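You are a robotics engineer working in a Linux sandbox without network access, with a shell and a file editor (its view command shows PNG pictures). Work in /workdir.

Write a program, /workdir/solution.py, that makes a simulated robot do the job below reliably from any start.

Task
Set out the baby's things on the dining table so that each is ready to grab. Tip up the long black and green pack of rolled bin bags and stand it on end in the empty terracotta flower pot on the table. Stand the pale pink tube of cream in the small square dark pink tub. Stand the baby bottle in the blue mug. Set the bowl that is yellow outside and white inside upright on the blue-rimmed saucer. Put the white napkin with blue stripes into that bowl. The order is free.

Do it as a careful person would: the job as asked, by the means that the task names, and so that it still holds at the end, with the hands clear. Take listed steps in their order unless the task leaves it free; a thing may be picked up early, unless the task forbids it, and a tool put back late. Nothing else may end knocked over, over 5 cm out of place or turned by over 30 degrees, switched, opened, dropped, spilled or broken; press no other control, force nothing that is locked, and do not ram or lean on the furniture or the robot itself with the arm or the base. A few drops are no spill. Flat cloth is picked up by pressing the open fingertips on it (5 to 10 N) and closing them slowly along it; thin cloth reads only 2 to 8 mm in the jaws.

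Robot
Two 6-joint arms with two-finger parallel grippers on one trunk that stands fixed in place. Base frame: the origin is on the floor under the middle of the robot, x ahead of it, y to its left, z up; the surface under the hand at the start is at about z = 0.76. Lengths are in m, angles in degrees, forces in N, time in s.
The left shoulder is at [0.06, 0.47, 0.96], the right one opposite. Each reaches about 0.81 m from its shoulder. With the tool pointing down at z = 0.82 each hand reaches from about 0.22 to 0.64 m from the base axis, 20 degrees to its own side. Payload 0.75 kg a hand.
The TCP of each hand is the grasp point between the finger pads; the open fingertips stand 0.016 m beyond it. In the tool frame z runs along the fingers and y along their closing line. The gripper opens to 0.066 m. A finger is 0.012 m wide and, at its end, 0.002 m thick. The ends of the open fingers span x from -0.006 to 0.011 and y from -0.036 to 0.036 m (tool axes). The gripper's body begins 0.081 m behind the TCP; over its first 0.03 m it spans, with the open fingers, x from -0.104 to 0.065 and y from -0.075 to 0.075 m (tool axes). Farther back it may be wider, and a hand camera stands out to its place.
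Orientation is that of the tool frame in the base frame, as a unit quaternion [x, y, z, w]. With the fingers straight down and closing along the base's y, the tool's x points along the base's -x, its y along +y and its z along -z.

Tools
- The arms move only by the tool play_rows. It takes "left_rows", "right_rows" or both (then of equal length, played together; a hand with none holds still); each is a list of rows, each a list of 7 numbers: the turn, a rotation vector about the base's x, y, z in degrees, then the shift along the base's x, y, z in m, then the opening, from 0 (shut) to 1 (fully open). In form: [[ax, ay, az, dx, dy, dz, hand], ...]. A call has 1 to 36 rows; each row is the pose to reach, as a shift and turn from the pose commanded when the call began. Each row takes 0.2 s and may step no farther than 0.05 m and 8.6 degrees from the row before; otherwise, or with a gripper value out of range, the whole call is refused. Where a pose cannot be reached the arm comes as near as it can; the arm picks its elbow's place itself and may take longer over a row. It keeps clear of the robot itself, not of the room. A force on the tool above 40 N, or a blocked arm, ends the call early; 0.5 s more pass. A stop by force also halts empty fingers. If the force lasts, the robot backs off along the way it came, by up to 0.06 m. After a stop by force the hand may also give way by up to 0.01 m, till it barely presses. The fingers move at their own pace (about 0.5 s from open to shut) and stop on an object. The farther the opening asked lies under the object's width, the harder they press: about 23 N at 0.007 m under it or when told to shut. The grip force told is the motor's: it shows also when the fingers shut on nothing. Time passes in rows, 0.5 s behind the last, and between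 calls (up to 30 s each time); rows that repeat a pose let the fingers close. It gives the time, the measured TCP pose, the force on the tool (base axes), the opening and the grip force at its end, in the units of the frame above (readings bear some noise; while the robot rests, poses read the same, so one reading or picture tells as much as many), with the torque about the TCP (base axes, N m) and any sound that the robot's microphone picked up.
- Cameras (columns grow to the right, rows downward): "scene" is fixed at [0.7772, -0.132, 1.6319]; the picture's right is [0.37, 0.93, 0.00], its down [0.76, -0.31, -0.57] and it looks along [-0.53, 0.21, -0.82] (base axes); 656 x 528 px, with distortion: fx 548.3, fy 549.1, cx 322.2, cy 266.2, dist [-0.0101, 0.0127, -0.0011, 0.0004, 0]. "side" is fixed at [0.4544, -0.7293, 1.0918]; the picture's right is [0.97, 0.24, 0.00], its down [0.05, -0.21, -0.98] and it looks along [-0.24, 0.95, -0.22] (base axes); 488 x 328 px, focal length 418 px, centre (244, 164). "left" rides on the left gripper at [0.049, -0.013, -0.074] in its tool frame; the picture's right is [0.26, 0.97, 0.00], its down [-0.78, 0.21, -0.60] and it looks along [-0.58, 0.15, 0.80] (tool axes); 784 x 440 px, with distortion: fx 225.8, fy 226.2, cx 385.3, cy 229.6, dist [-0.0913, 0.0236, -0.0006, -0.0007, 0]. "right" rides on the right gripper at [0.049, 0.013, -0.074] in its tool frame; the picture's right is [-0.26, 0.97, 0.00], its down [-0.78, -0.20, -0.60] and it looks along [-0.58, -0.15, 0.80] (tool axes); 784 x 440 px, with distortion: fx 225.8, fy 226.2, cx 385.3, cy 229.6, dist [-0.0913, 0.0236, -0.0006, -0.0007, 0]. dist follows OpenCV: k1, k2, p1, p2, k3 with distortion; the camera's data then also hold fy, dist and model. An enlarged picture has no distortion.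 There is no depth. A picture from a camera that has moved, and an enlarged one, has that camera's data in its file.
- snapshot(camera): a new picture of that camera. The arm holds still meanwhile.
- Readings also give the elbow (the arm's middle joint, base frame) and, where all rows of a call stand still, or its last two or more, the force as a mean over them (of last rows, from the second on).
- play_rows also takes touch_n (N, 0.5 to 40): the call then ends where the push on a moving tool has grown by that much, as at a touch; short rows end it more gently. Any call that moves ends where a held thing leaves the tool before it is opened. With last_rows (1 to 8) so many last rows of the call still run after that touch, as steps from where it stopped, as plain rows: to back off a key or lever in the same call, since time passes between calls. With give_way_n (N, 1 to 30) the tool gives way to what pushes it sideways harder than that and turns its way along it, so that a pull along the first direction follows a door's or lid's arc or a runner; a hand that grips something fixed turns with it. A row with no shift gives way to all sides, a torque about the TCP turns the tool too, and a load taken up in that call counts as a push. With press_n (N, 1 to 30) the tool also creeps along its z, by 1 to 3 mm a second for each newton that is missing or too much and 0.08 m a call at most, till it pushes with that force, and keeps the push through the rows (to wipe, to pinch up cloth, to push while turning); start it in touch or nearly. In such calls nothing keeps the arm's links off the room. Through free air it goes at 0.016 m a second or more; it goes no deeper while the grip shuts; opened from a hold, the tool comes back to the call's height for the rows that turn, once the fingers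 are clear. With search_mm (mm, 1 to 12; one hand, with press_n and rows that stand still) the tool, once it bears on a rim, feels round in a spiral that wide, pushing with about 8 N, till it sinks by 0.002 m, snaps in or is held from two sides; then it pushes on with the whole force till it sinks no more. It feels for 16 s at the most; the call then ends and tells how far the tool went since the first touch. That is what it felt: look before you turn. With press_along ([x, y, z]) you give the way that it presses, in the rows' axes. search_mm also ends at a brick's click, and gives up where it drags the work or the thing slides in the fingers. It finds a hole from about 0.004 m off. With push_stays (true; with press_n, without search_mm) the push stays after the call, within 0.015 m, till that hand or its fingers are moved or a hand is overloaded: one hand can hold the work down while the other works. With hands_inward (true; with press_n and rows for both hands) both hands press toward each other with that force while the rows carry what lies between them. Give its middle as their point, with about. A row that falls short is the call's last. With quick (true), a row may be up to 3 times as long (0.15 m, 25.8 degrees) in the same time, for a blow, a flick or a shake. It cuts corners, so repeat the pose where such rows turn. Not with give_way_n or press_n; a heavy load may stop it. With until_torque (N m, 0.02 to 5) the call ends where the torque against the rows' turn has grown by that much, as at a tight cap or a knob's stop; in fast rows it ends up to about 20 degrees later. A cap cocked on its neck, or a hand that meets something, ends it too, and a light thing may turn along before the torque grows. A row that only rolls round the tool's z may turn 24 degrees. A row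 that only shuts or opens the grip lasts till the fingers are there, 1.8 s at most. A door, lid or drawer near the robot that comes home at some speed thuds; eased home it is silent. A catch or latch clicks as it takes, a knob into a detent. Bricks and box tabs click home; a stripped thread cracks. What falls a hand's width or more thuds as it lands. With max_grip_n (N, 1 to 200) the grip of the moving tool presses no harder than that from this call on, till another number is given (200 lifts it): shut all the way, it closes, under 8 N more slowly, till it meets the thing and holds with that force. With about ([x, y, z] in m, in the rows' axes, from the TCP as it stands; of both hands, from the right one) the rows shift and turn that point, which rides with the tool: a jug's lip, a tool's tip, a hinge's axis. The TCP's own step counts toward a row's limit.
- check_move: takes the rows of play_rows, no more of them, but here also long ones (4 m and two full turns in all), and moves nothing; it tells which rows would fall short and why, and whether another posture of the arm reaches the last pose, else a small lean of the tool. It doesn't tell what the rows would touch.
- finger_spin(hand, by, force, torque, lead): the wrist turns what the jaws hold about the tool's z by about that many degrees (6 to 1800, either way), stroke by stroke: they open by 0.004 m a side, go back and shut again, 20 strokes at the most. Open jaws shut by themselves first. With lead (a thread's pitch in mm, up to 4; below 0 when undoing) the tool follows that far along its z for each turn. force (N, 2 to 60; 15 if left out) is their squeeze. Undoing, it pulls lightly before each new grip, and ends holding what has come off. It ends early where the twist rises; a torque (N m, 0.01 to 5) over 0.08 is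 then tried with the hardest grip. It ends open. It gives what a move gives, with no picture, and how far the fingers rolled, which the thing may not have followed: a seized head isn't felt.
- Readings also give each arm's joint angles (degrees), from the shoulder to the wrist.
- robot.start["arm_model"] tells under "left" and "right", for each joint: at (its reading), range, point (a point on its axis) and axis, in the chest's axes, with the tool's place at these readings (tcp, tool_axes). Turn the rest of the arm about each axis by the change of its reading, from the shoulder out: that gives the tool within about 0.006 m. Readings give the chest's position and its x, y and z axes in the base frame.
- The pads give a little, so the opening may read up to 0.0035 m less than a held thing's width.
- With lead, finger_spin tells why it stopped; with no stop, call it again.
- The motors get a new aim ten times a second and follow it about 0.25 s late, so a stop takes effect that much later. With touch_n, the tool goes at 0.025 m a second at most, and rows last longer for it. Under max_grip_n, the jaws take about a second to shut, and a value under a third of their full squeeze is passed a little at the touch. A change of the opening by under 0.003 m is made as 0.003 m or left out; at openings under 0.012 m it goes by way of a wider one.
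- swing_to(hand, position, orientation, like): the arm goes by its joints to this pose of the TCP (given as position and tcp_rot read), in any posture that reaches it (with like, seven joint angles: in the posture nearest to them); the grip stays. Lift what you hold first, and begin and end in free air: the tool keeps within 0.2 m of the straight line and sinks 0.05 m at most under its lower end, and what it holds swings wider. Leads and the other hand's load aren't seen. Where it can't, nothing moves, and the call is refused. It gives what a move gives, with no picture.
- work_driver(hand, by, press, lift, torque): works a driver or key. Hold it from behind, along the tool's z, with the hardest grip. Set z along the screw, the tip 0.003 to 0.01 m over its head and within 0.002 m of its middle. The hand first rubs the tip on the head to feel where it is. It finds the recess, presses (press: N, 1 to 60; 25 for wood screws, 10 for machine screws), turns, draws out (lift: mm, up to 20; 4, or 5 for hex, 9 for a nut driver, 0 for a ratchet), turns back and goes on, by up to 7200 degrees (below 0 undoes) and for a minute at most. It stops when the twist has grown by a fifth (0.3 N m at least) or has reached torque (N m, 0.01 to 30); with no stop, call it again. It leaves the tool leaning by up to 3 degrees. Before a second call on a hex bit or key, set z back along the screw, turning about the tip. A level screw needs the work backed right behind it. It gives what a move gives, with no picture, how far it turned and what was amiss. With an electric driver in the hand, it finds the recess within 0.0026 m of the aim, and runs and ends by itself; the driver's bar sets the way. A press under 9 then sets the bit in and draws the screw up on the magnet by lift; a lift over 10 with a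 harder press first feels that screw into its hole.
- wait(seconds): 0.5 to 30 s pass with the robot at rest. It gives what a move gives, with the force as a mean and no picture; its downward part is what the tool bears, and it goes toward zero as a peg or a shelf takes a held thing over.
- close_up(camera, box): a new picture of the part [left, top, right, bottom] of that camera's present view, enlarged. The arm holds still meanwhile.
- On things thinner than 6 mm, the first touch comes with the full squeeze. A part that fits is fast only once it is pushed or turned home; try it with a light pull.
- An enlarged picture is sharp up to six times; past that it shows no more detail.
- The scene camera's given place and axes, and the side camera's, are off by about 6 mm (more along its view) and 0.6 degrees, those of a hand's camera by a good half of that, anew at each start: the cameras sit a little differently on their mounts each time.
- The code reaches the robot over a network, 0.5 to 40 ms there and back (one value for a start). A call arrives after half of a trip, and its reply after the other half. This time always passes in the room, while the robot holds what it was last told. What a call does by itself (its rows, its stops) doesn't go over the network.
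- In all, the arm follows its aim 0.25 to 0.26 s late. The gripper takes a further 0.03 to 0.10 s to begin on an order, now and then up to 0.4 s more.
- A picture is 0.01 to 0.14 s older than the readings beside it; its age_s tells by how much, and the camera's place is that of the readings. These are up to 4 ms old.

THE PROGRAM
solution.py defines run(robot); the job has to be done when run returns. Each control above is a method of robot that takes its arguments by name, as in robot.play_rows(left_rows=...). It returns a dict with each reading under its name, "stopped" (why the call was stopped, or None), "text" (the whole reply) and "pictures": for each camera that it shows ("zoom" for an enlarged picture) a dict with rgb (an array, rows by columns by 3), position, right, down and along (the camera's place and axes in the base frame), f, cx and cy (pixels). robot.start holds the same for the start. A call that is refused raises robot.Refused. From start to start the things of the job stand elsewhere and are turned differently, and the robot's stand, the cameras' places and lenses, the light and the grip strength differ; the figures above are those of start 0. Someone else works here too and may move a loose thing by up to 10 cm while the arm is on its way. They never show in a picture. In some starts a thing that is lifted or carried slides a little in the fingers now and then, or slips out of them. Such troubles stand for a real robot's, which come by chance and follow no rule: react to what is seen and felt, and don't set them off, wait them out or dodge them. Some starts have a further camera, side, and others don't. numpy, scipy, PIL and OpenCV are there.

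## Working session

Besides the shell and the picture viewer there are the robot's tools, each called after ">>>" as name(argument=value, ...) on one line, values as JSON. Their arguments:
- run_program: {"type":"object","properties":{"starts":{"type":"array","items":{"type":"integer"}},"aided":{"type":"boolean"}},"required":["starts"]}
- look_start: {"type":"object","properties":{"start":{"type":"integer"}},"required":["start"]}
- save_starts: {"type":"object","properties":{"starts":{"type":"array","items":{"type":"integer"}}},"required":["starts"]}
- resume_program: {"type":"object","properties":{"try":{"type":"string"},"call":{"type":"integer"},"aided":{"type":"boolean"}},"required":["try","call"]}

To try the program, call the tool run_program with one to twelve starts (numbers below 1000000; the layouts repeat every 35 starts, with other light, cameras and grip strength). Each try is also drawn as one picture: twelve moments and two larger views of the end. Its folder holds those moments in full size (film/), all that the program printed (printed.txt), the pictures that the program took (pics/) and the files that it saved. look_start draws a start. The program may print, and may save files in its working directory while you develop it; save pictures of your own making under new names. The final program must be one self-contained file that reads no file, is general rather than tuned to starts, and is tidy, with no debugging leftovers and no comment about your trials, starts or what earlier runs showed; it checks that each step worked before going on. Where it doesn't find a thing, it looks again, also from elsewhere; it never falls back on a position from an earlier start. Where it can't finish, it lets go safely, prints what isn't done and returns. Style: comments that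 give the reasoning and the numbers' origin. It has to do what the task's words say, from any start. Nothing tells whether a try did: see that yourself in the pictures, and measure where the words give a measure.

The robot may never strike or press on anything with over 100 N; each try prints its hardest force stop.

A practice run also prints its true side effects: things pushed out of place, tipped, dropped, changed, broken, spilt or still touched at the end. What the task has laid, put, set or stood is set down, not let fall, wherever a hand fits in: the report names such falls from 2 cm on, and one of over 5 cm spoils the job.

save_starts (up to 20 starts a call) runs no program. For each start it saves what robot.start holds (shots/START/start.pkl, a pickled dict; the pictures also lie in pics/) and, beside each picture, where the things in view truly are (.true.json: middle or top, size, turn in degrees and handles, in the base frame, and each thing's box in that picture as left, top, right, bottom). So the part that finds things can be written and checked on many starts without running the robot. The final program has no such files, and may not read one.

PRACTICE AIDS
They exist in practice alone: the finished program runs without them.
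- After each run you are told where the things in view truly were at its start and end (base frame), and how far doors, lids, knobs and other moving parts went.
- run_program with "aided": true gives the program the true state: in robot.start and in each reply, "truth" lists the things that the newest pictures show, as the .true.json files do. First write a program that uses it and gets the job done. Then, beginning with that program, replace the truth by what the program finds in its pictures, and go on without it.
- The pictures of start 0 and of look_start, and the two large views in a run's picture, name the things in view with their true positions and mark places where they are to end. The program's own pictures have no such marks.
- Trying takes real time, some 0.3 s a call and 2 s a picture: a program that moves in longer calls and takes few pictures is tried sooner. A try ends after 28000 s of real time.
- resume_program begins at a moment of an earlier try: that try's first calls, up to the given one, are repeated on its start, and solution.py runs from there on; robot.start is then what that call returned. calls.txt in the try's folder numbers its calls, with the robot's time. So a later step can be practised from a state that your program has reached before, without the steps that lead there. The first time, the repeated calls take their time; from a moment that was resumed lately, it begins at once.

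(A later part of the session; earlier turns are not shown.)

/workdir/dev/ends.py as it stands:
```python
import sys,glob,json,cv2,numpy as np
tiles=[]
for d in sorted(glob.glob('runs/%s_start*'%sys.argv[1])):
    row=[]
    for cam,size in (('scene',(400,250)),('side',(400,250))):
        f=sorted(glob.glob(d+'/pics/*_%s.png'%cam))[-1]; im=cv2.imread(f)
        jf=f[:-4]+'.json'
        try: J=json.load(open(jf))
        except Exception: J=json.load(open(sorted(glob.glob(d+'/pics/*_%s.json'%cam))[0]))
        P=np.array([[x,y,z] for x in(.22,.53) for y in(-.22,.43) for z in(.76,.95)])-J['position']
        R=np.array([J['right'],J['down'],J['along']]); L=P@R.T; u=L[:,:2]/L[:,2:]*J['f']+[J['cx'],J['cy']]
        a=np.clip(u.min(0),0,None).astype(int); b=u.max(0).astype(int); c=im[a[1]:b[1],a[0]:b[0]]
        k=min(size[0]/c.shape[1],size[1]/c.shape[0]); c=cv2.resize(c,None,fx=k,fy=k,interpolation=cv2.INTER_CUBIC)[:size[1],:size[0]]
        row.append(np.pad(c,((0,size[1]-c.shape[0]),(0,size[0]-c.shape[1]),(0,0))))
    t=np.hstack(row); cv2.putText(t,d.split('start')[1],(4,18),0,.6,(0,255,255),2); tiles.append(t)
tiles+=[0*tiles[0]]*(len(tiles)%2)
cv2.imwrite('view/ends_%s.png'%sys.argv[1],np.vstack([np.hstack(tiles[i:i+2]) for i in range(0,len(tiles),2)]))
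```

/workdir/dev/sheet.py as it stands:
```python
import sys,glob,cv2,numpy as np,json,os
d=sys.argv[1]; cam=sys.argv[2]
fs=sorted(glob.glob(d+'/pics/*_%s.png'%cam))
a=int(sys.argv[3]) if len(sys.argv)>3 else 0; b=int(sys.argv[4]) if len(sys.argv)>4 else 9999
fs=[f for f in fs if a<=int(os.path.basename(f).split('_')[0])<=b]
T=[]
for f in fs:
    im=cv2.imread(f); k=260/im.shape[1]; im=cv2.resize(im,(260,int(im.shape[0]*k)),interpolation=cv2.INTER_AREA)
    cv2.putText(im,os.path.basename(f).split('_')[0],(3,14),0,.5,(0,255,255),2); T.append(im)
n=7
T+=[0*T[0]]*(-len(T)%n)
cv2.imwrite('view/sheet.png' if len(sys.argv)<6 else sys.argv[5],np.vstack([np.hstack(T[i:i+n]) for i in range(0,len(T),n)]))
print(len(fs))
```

```bash
cd /workdir; md5sum solution.py final_v7.py; python3 dev/ends.py 044; ls runs/044_start174/pics | grep png | tail -75 | tr '\n' ' '; python3 dev/sheet.py runs/044_start174 scene 140 400 view/s174.png; python3 dev/sheet.py runs/044_start174 left 140 400 view/s174l.png; python3 - <<'E'
import cv2,numpy as np
a,b=cv2.imread('view/s174.png'),cv2.imread('view/s174l.png'); cv2.imwrite('view/s174.png',np.vstack([a,b]))
E
python3 dev/sheet.py runs/044_start173 scene 90 400 view/s173.png
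```

```text
d6c2c6406ad42da7617eea7bcb941272  solution.py
d6c2c6406ad42da7617eea7bcb941272  final_v7.py
166_scene.png 167_side.png 168_left.png 171_scene.png 172_side.png 173_left.png 175_scene.png 176_side.png 177_left.png 179_scene.png 180_side.png 181_left.png 186_scene.png 187_side.png 188_left.png 191_scene.png 192_side.png 193_left.png 210_scene.png 211_side.png 212_left.png 219_scene.png 220_side.png 221_left.png 223_scene.png 224_side.png 225_left.png 228_scene.png 229_side.png 230_left.png 233_scene.png 234_side.png 235_right.png 238_scene.png 239_side.png 240_left.png 244_scene.png 245_side.png 246_right.png 249_scene.png 250_side.png 251_left.png 252_scene.png 253_side.png 254_right.png 256_scene.png 257_side.png 258_left.png 260_scene.png 261_side.png 262_left.png 265_scene.png 266_side.png 267_right.png 270_scene.png 271_side.png 272_left.png 276_scene.png 277_side.png 278_right.png 281_scene.png 282_side.png 283_left.png 284_scene.png 285_side.png 286_right.png 288_scene.png 289_side.png 290_left.png 292_scene.png 293_side.png 294_left.png 295_scene.png 296_side.png 297_right.png 29
23
26
```

View /workdir/view/ends_044.png

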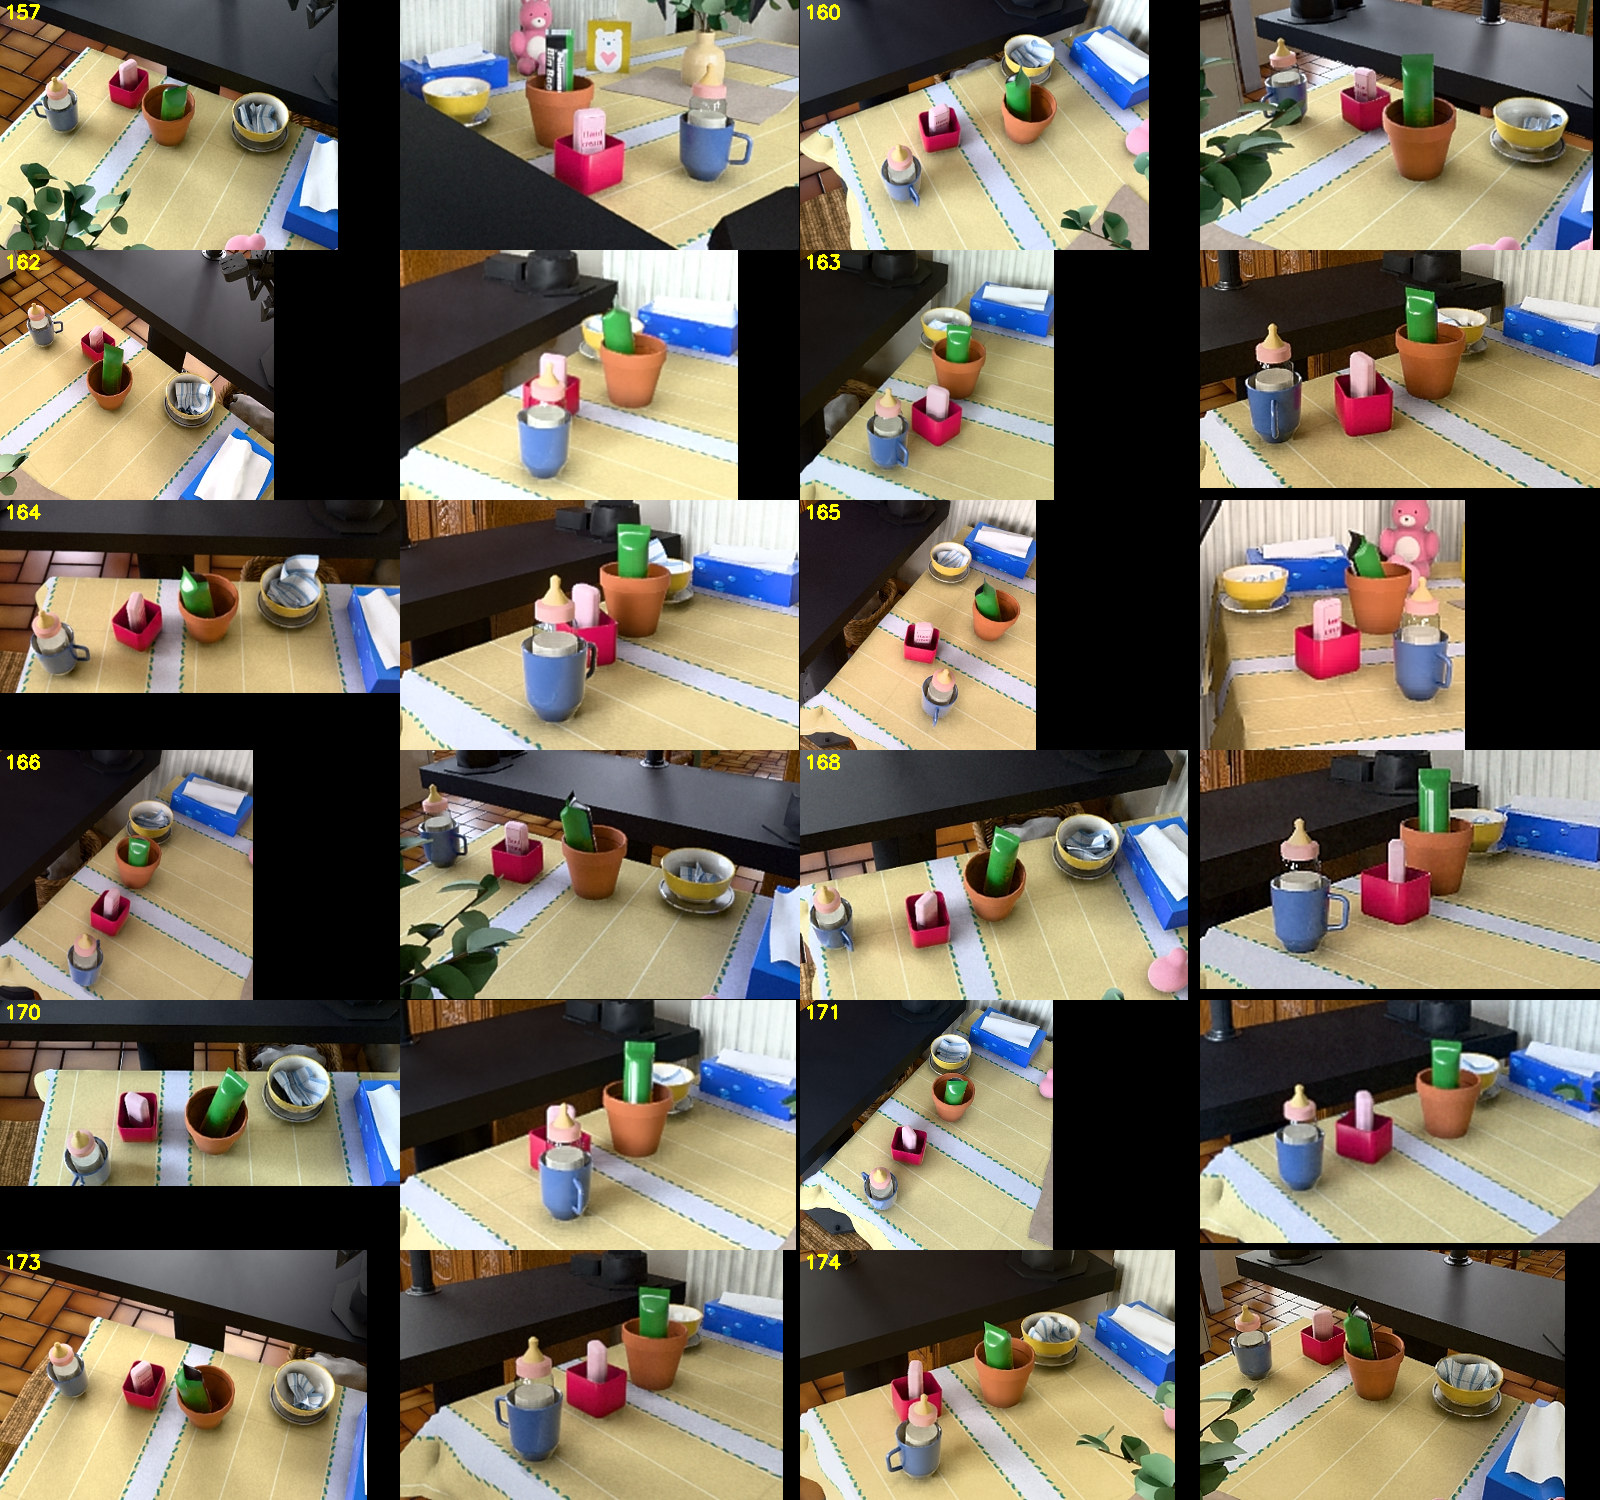

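View /workdir/view/s174.png

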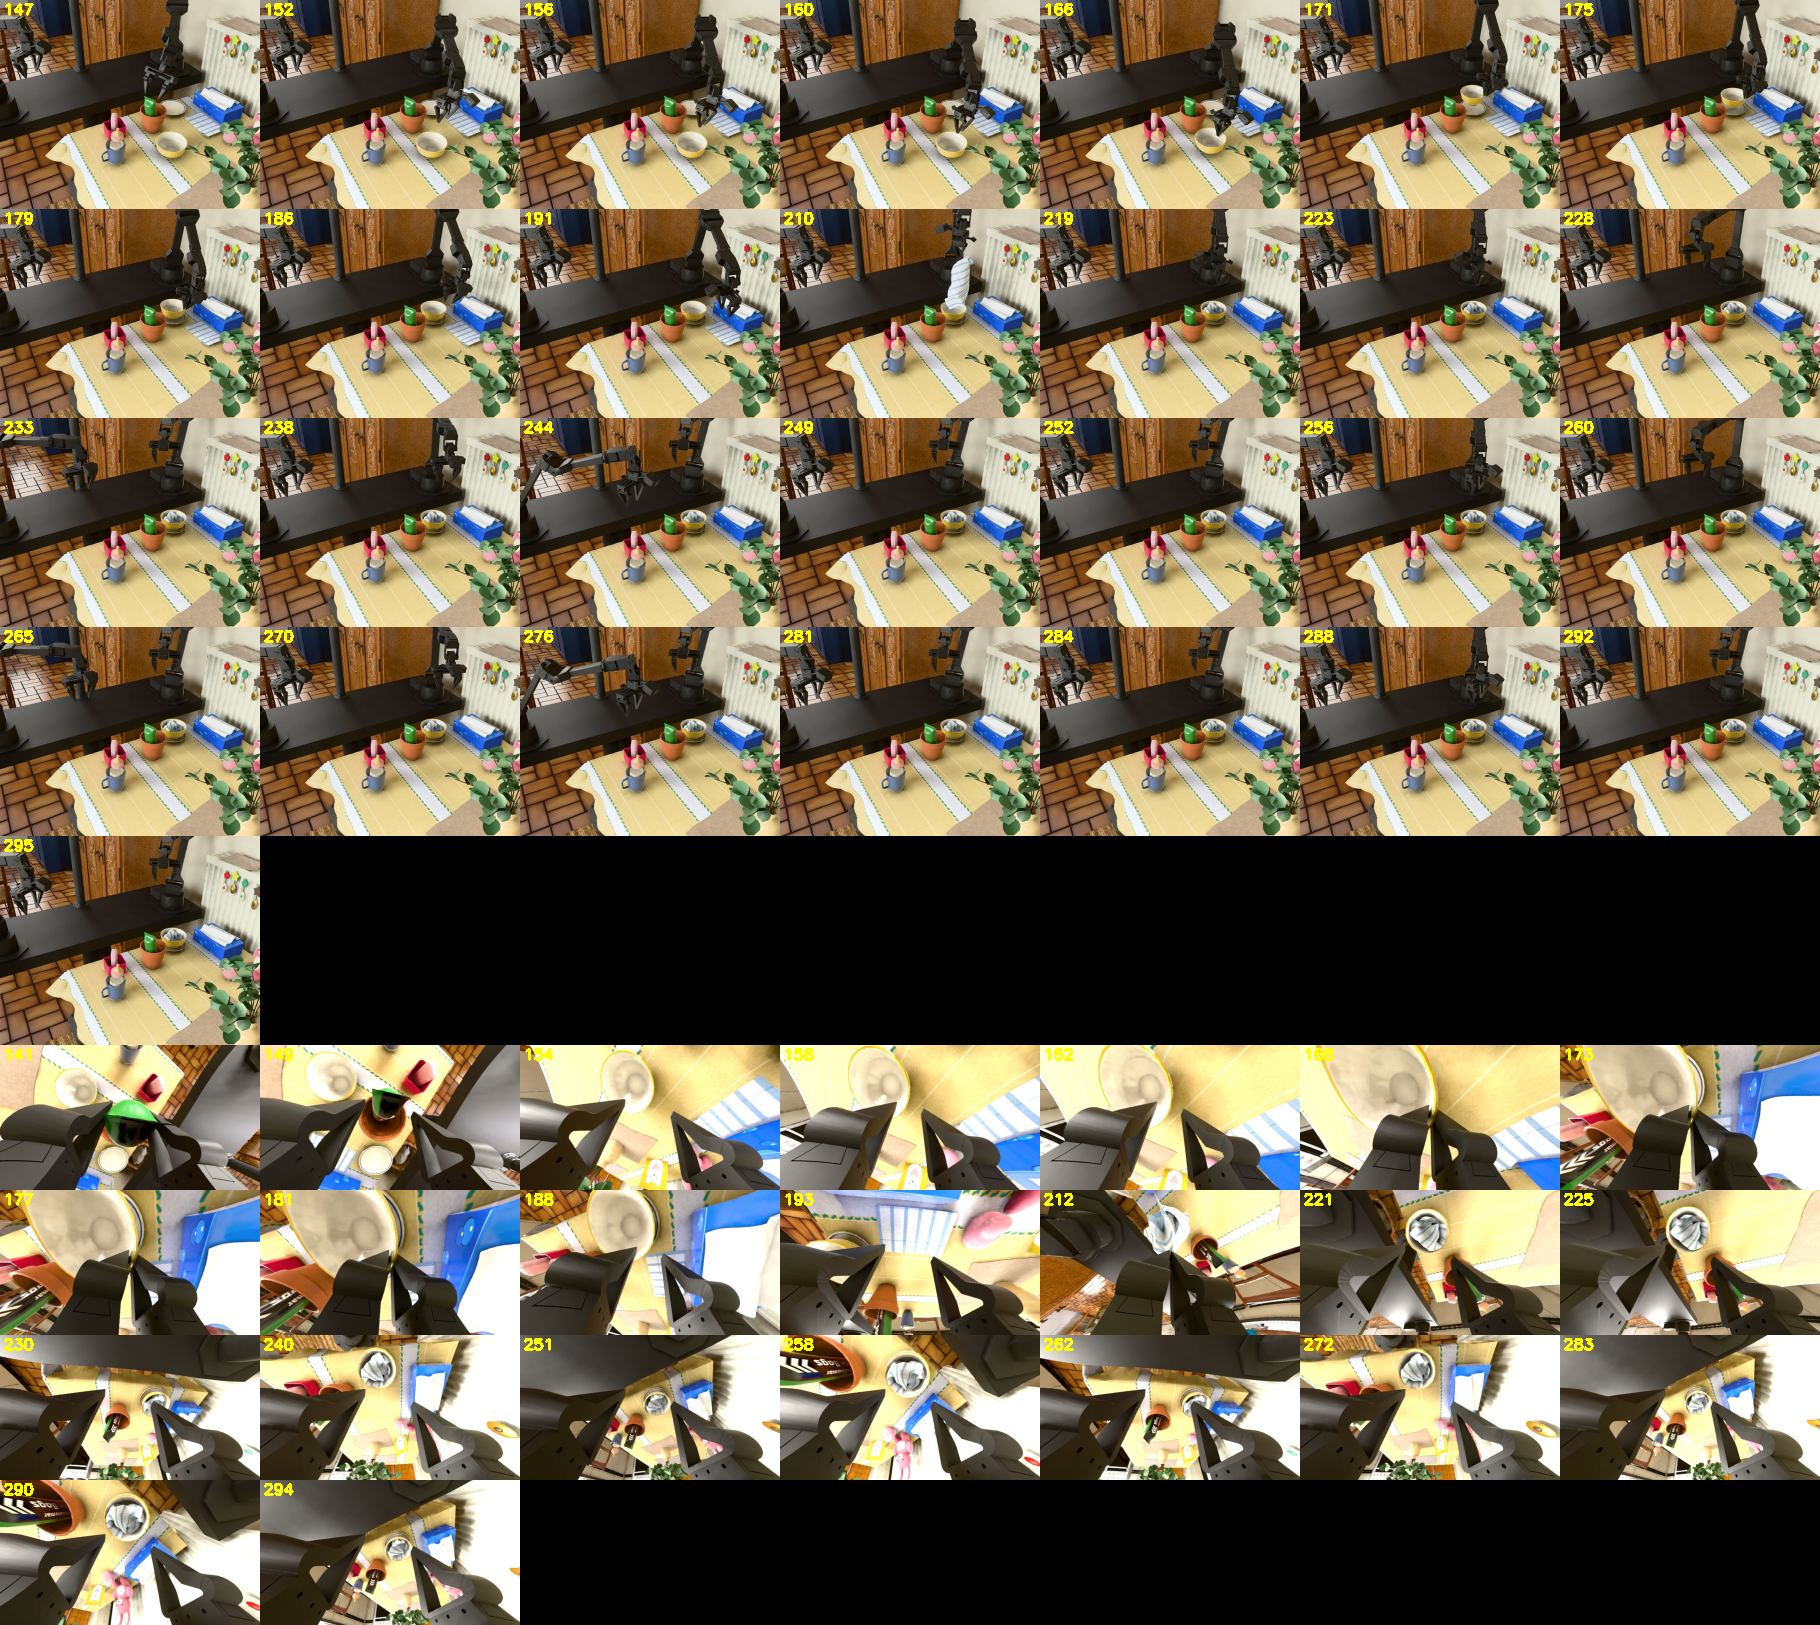

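View /workdir/view/s173.png

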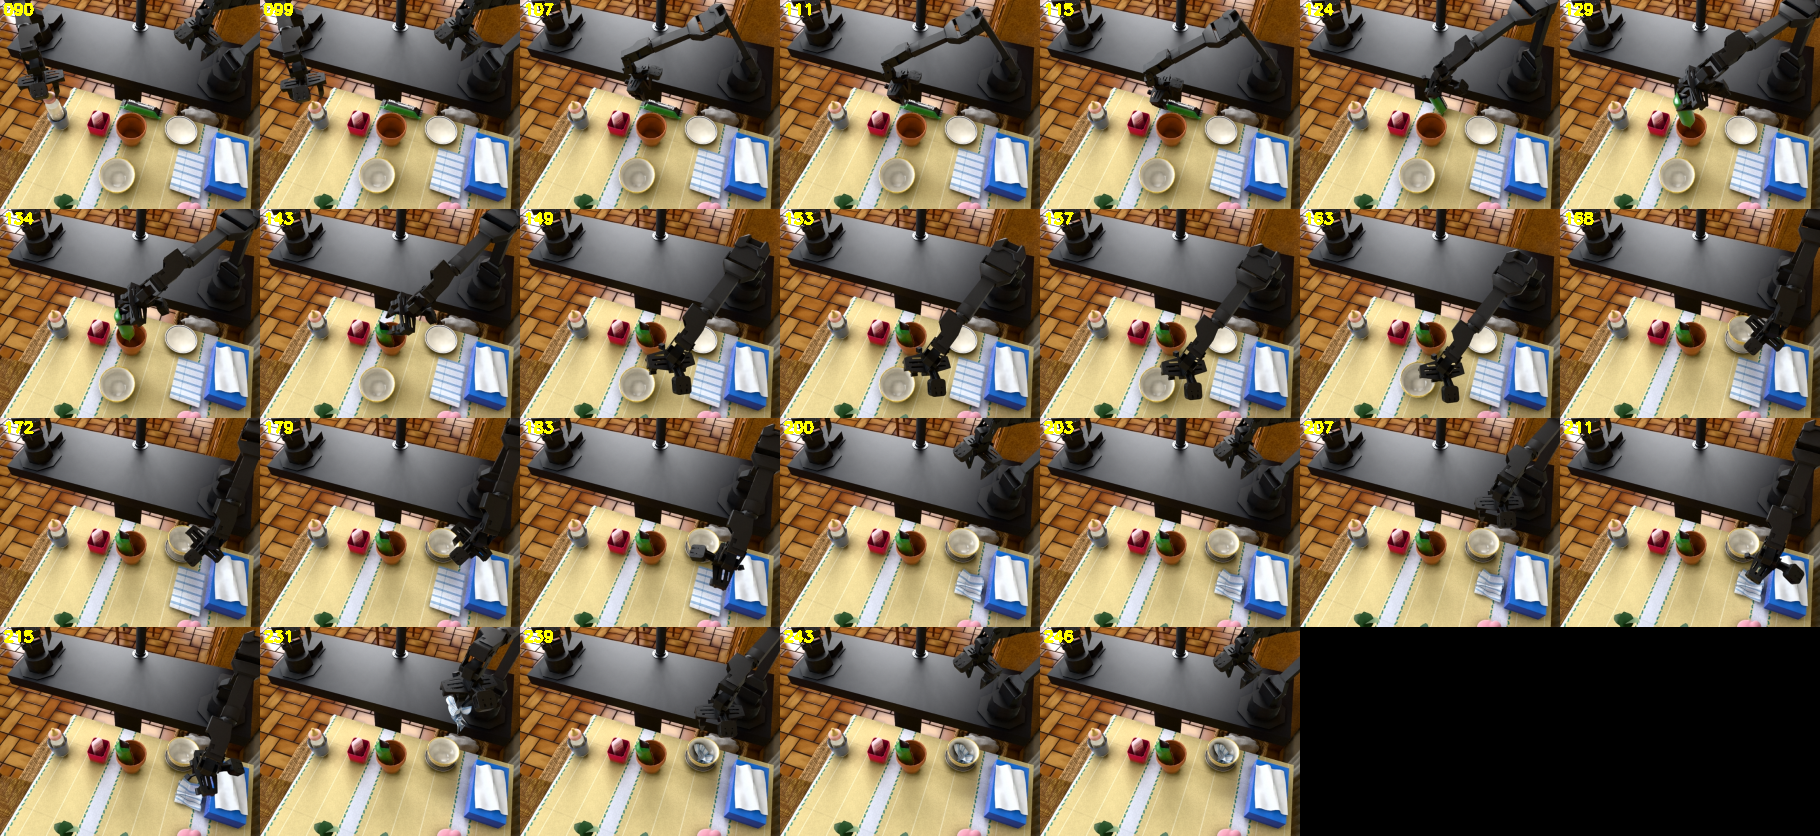

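```bash
cd /workdir; [ -f /tmp/mem.pid ] && kill $(cat /tmp/mem.pid) 2>/dev/null; md5sum solution.py final_v7.py; cat src/* | md5sum; wc -l solution.py; python3 -m py_compile solution.py && echo compiles; echo '--- file access / truth / trial remarks:'; grep -nEi 'open\(|imread|imwrite|np\.load|np\.save|pickle|truth|debug|start [0-9]+|earlier run|trial|TODO' solution.py; echo '--- imports:'; grep -nE '^(import|from) ' solution.py; echo '--- head:'; sed -n 1,40p solution.py
```

```text
d6c2c6406ad42da7617eea7bcb941272  solution.py
d6c2c6406ad42da7617eea7bcb941272  final_v7.py
d6c2c6406ad42da7617eea7bcb941272  -
1656 solution.py
compiles
--- file access / truth / trial remarks:
--- imports:
9:import copy
10:import functools
12:import cv2
13:import numpy as np
14:from scipy.spatial import ConvexHull
15:from scipy.spatial.transform import Rotation
--- head:
"""Set out the baby's things: pack into the pot, tube into the tub, bottle into the mug, bowl onto
the saucer, napkin into the bowl.

Each thing is known by its shape and colours. Its pose is found by laying its outline on the edges in the
pictures; the same fit corrects the cameras and the hands, which lie some way from where they are read.
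Grips and routes are chosen by their clearance. The hand looks again before it closes and before it lets
go, and a step that fails is taken up anew from what the pictures then show.
"""
import copy
import functools

import cv2
import numpy as np
from scipy.spatial import ConvexHull
from scipy.spatial.transform import Rotation

TABLE = 0.76                    # height of the table top (task sheet)
UP = np.array([0.0, 0.0, 1.0])


# ---------------------------------------------------------------- geometry

def rotation(vector):
    return Rotation.from_rotvec(vector.reshape(-1, 3)).as_matrix().reshape(vector.shape + (3,))


def turn(axis, degrees):
    return rotation(np.radians(degrees)[..., None] * np.eye(3)["xyz".index(axis)])


def unit(v):
    return v / max(np.linalg.norm(v), 1e-9)


def grid(*ranges):
    return [values.ravel() for values in np.meshgrid(*ranges)]


class Pose:
    """A rigid frame, or an array of them; a * b is the frame b, given in a, seen from outside."""
```

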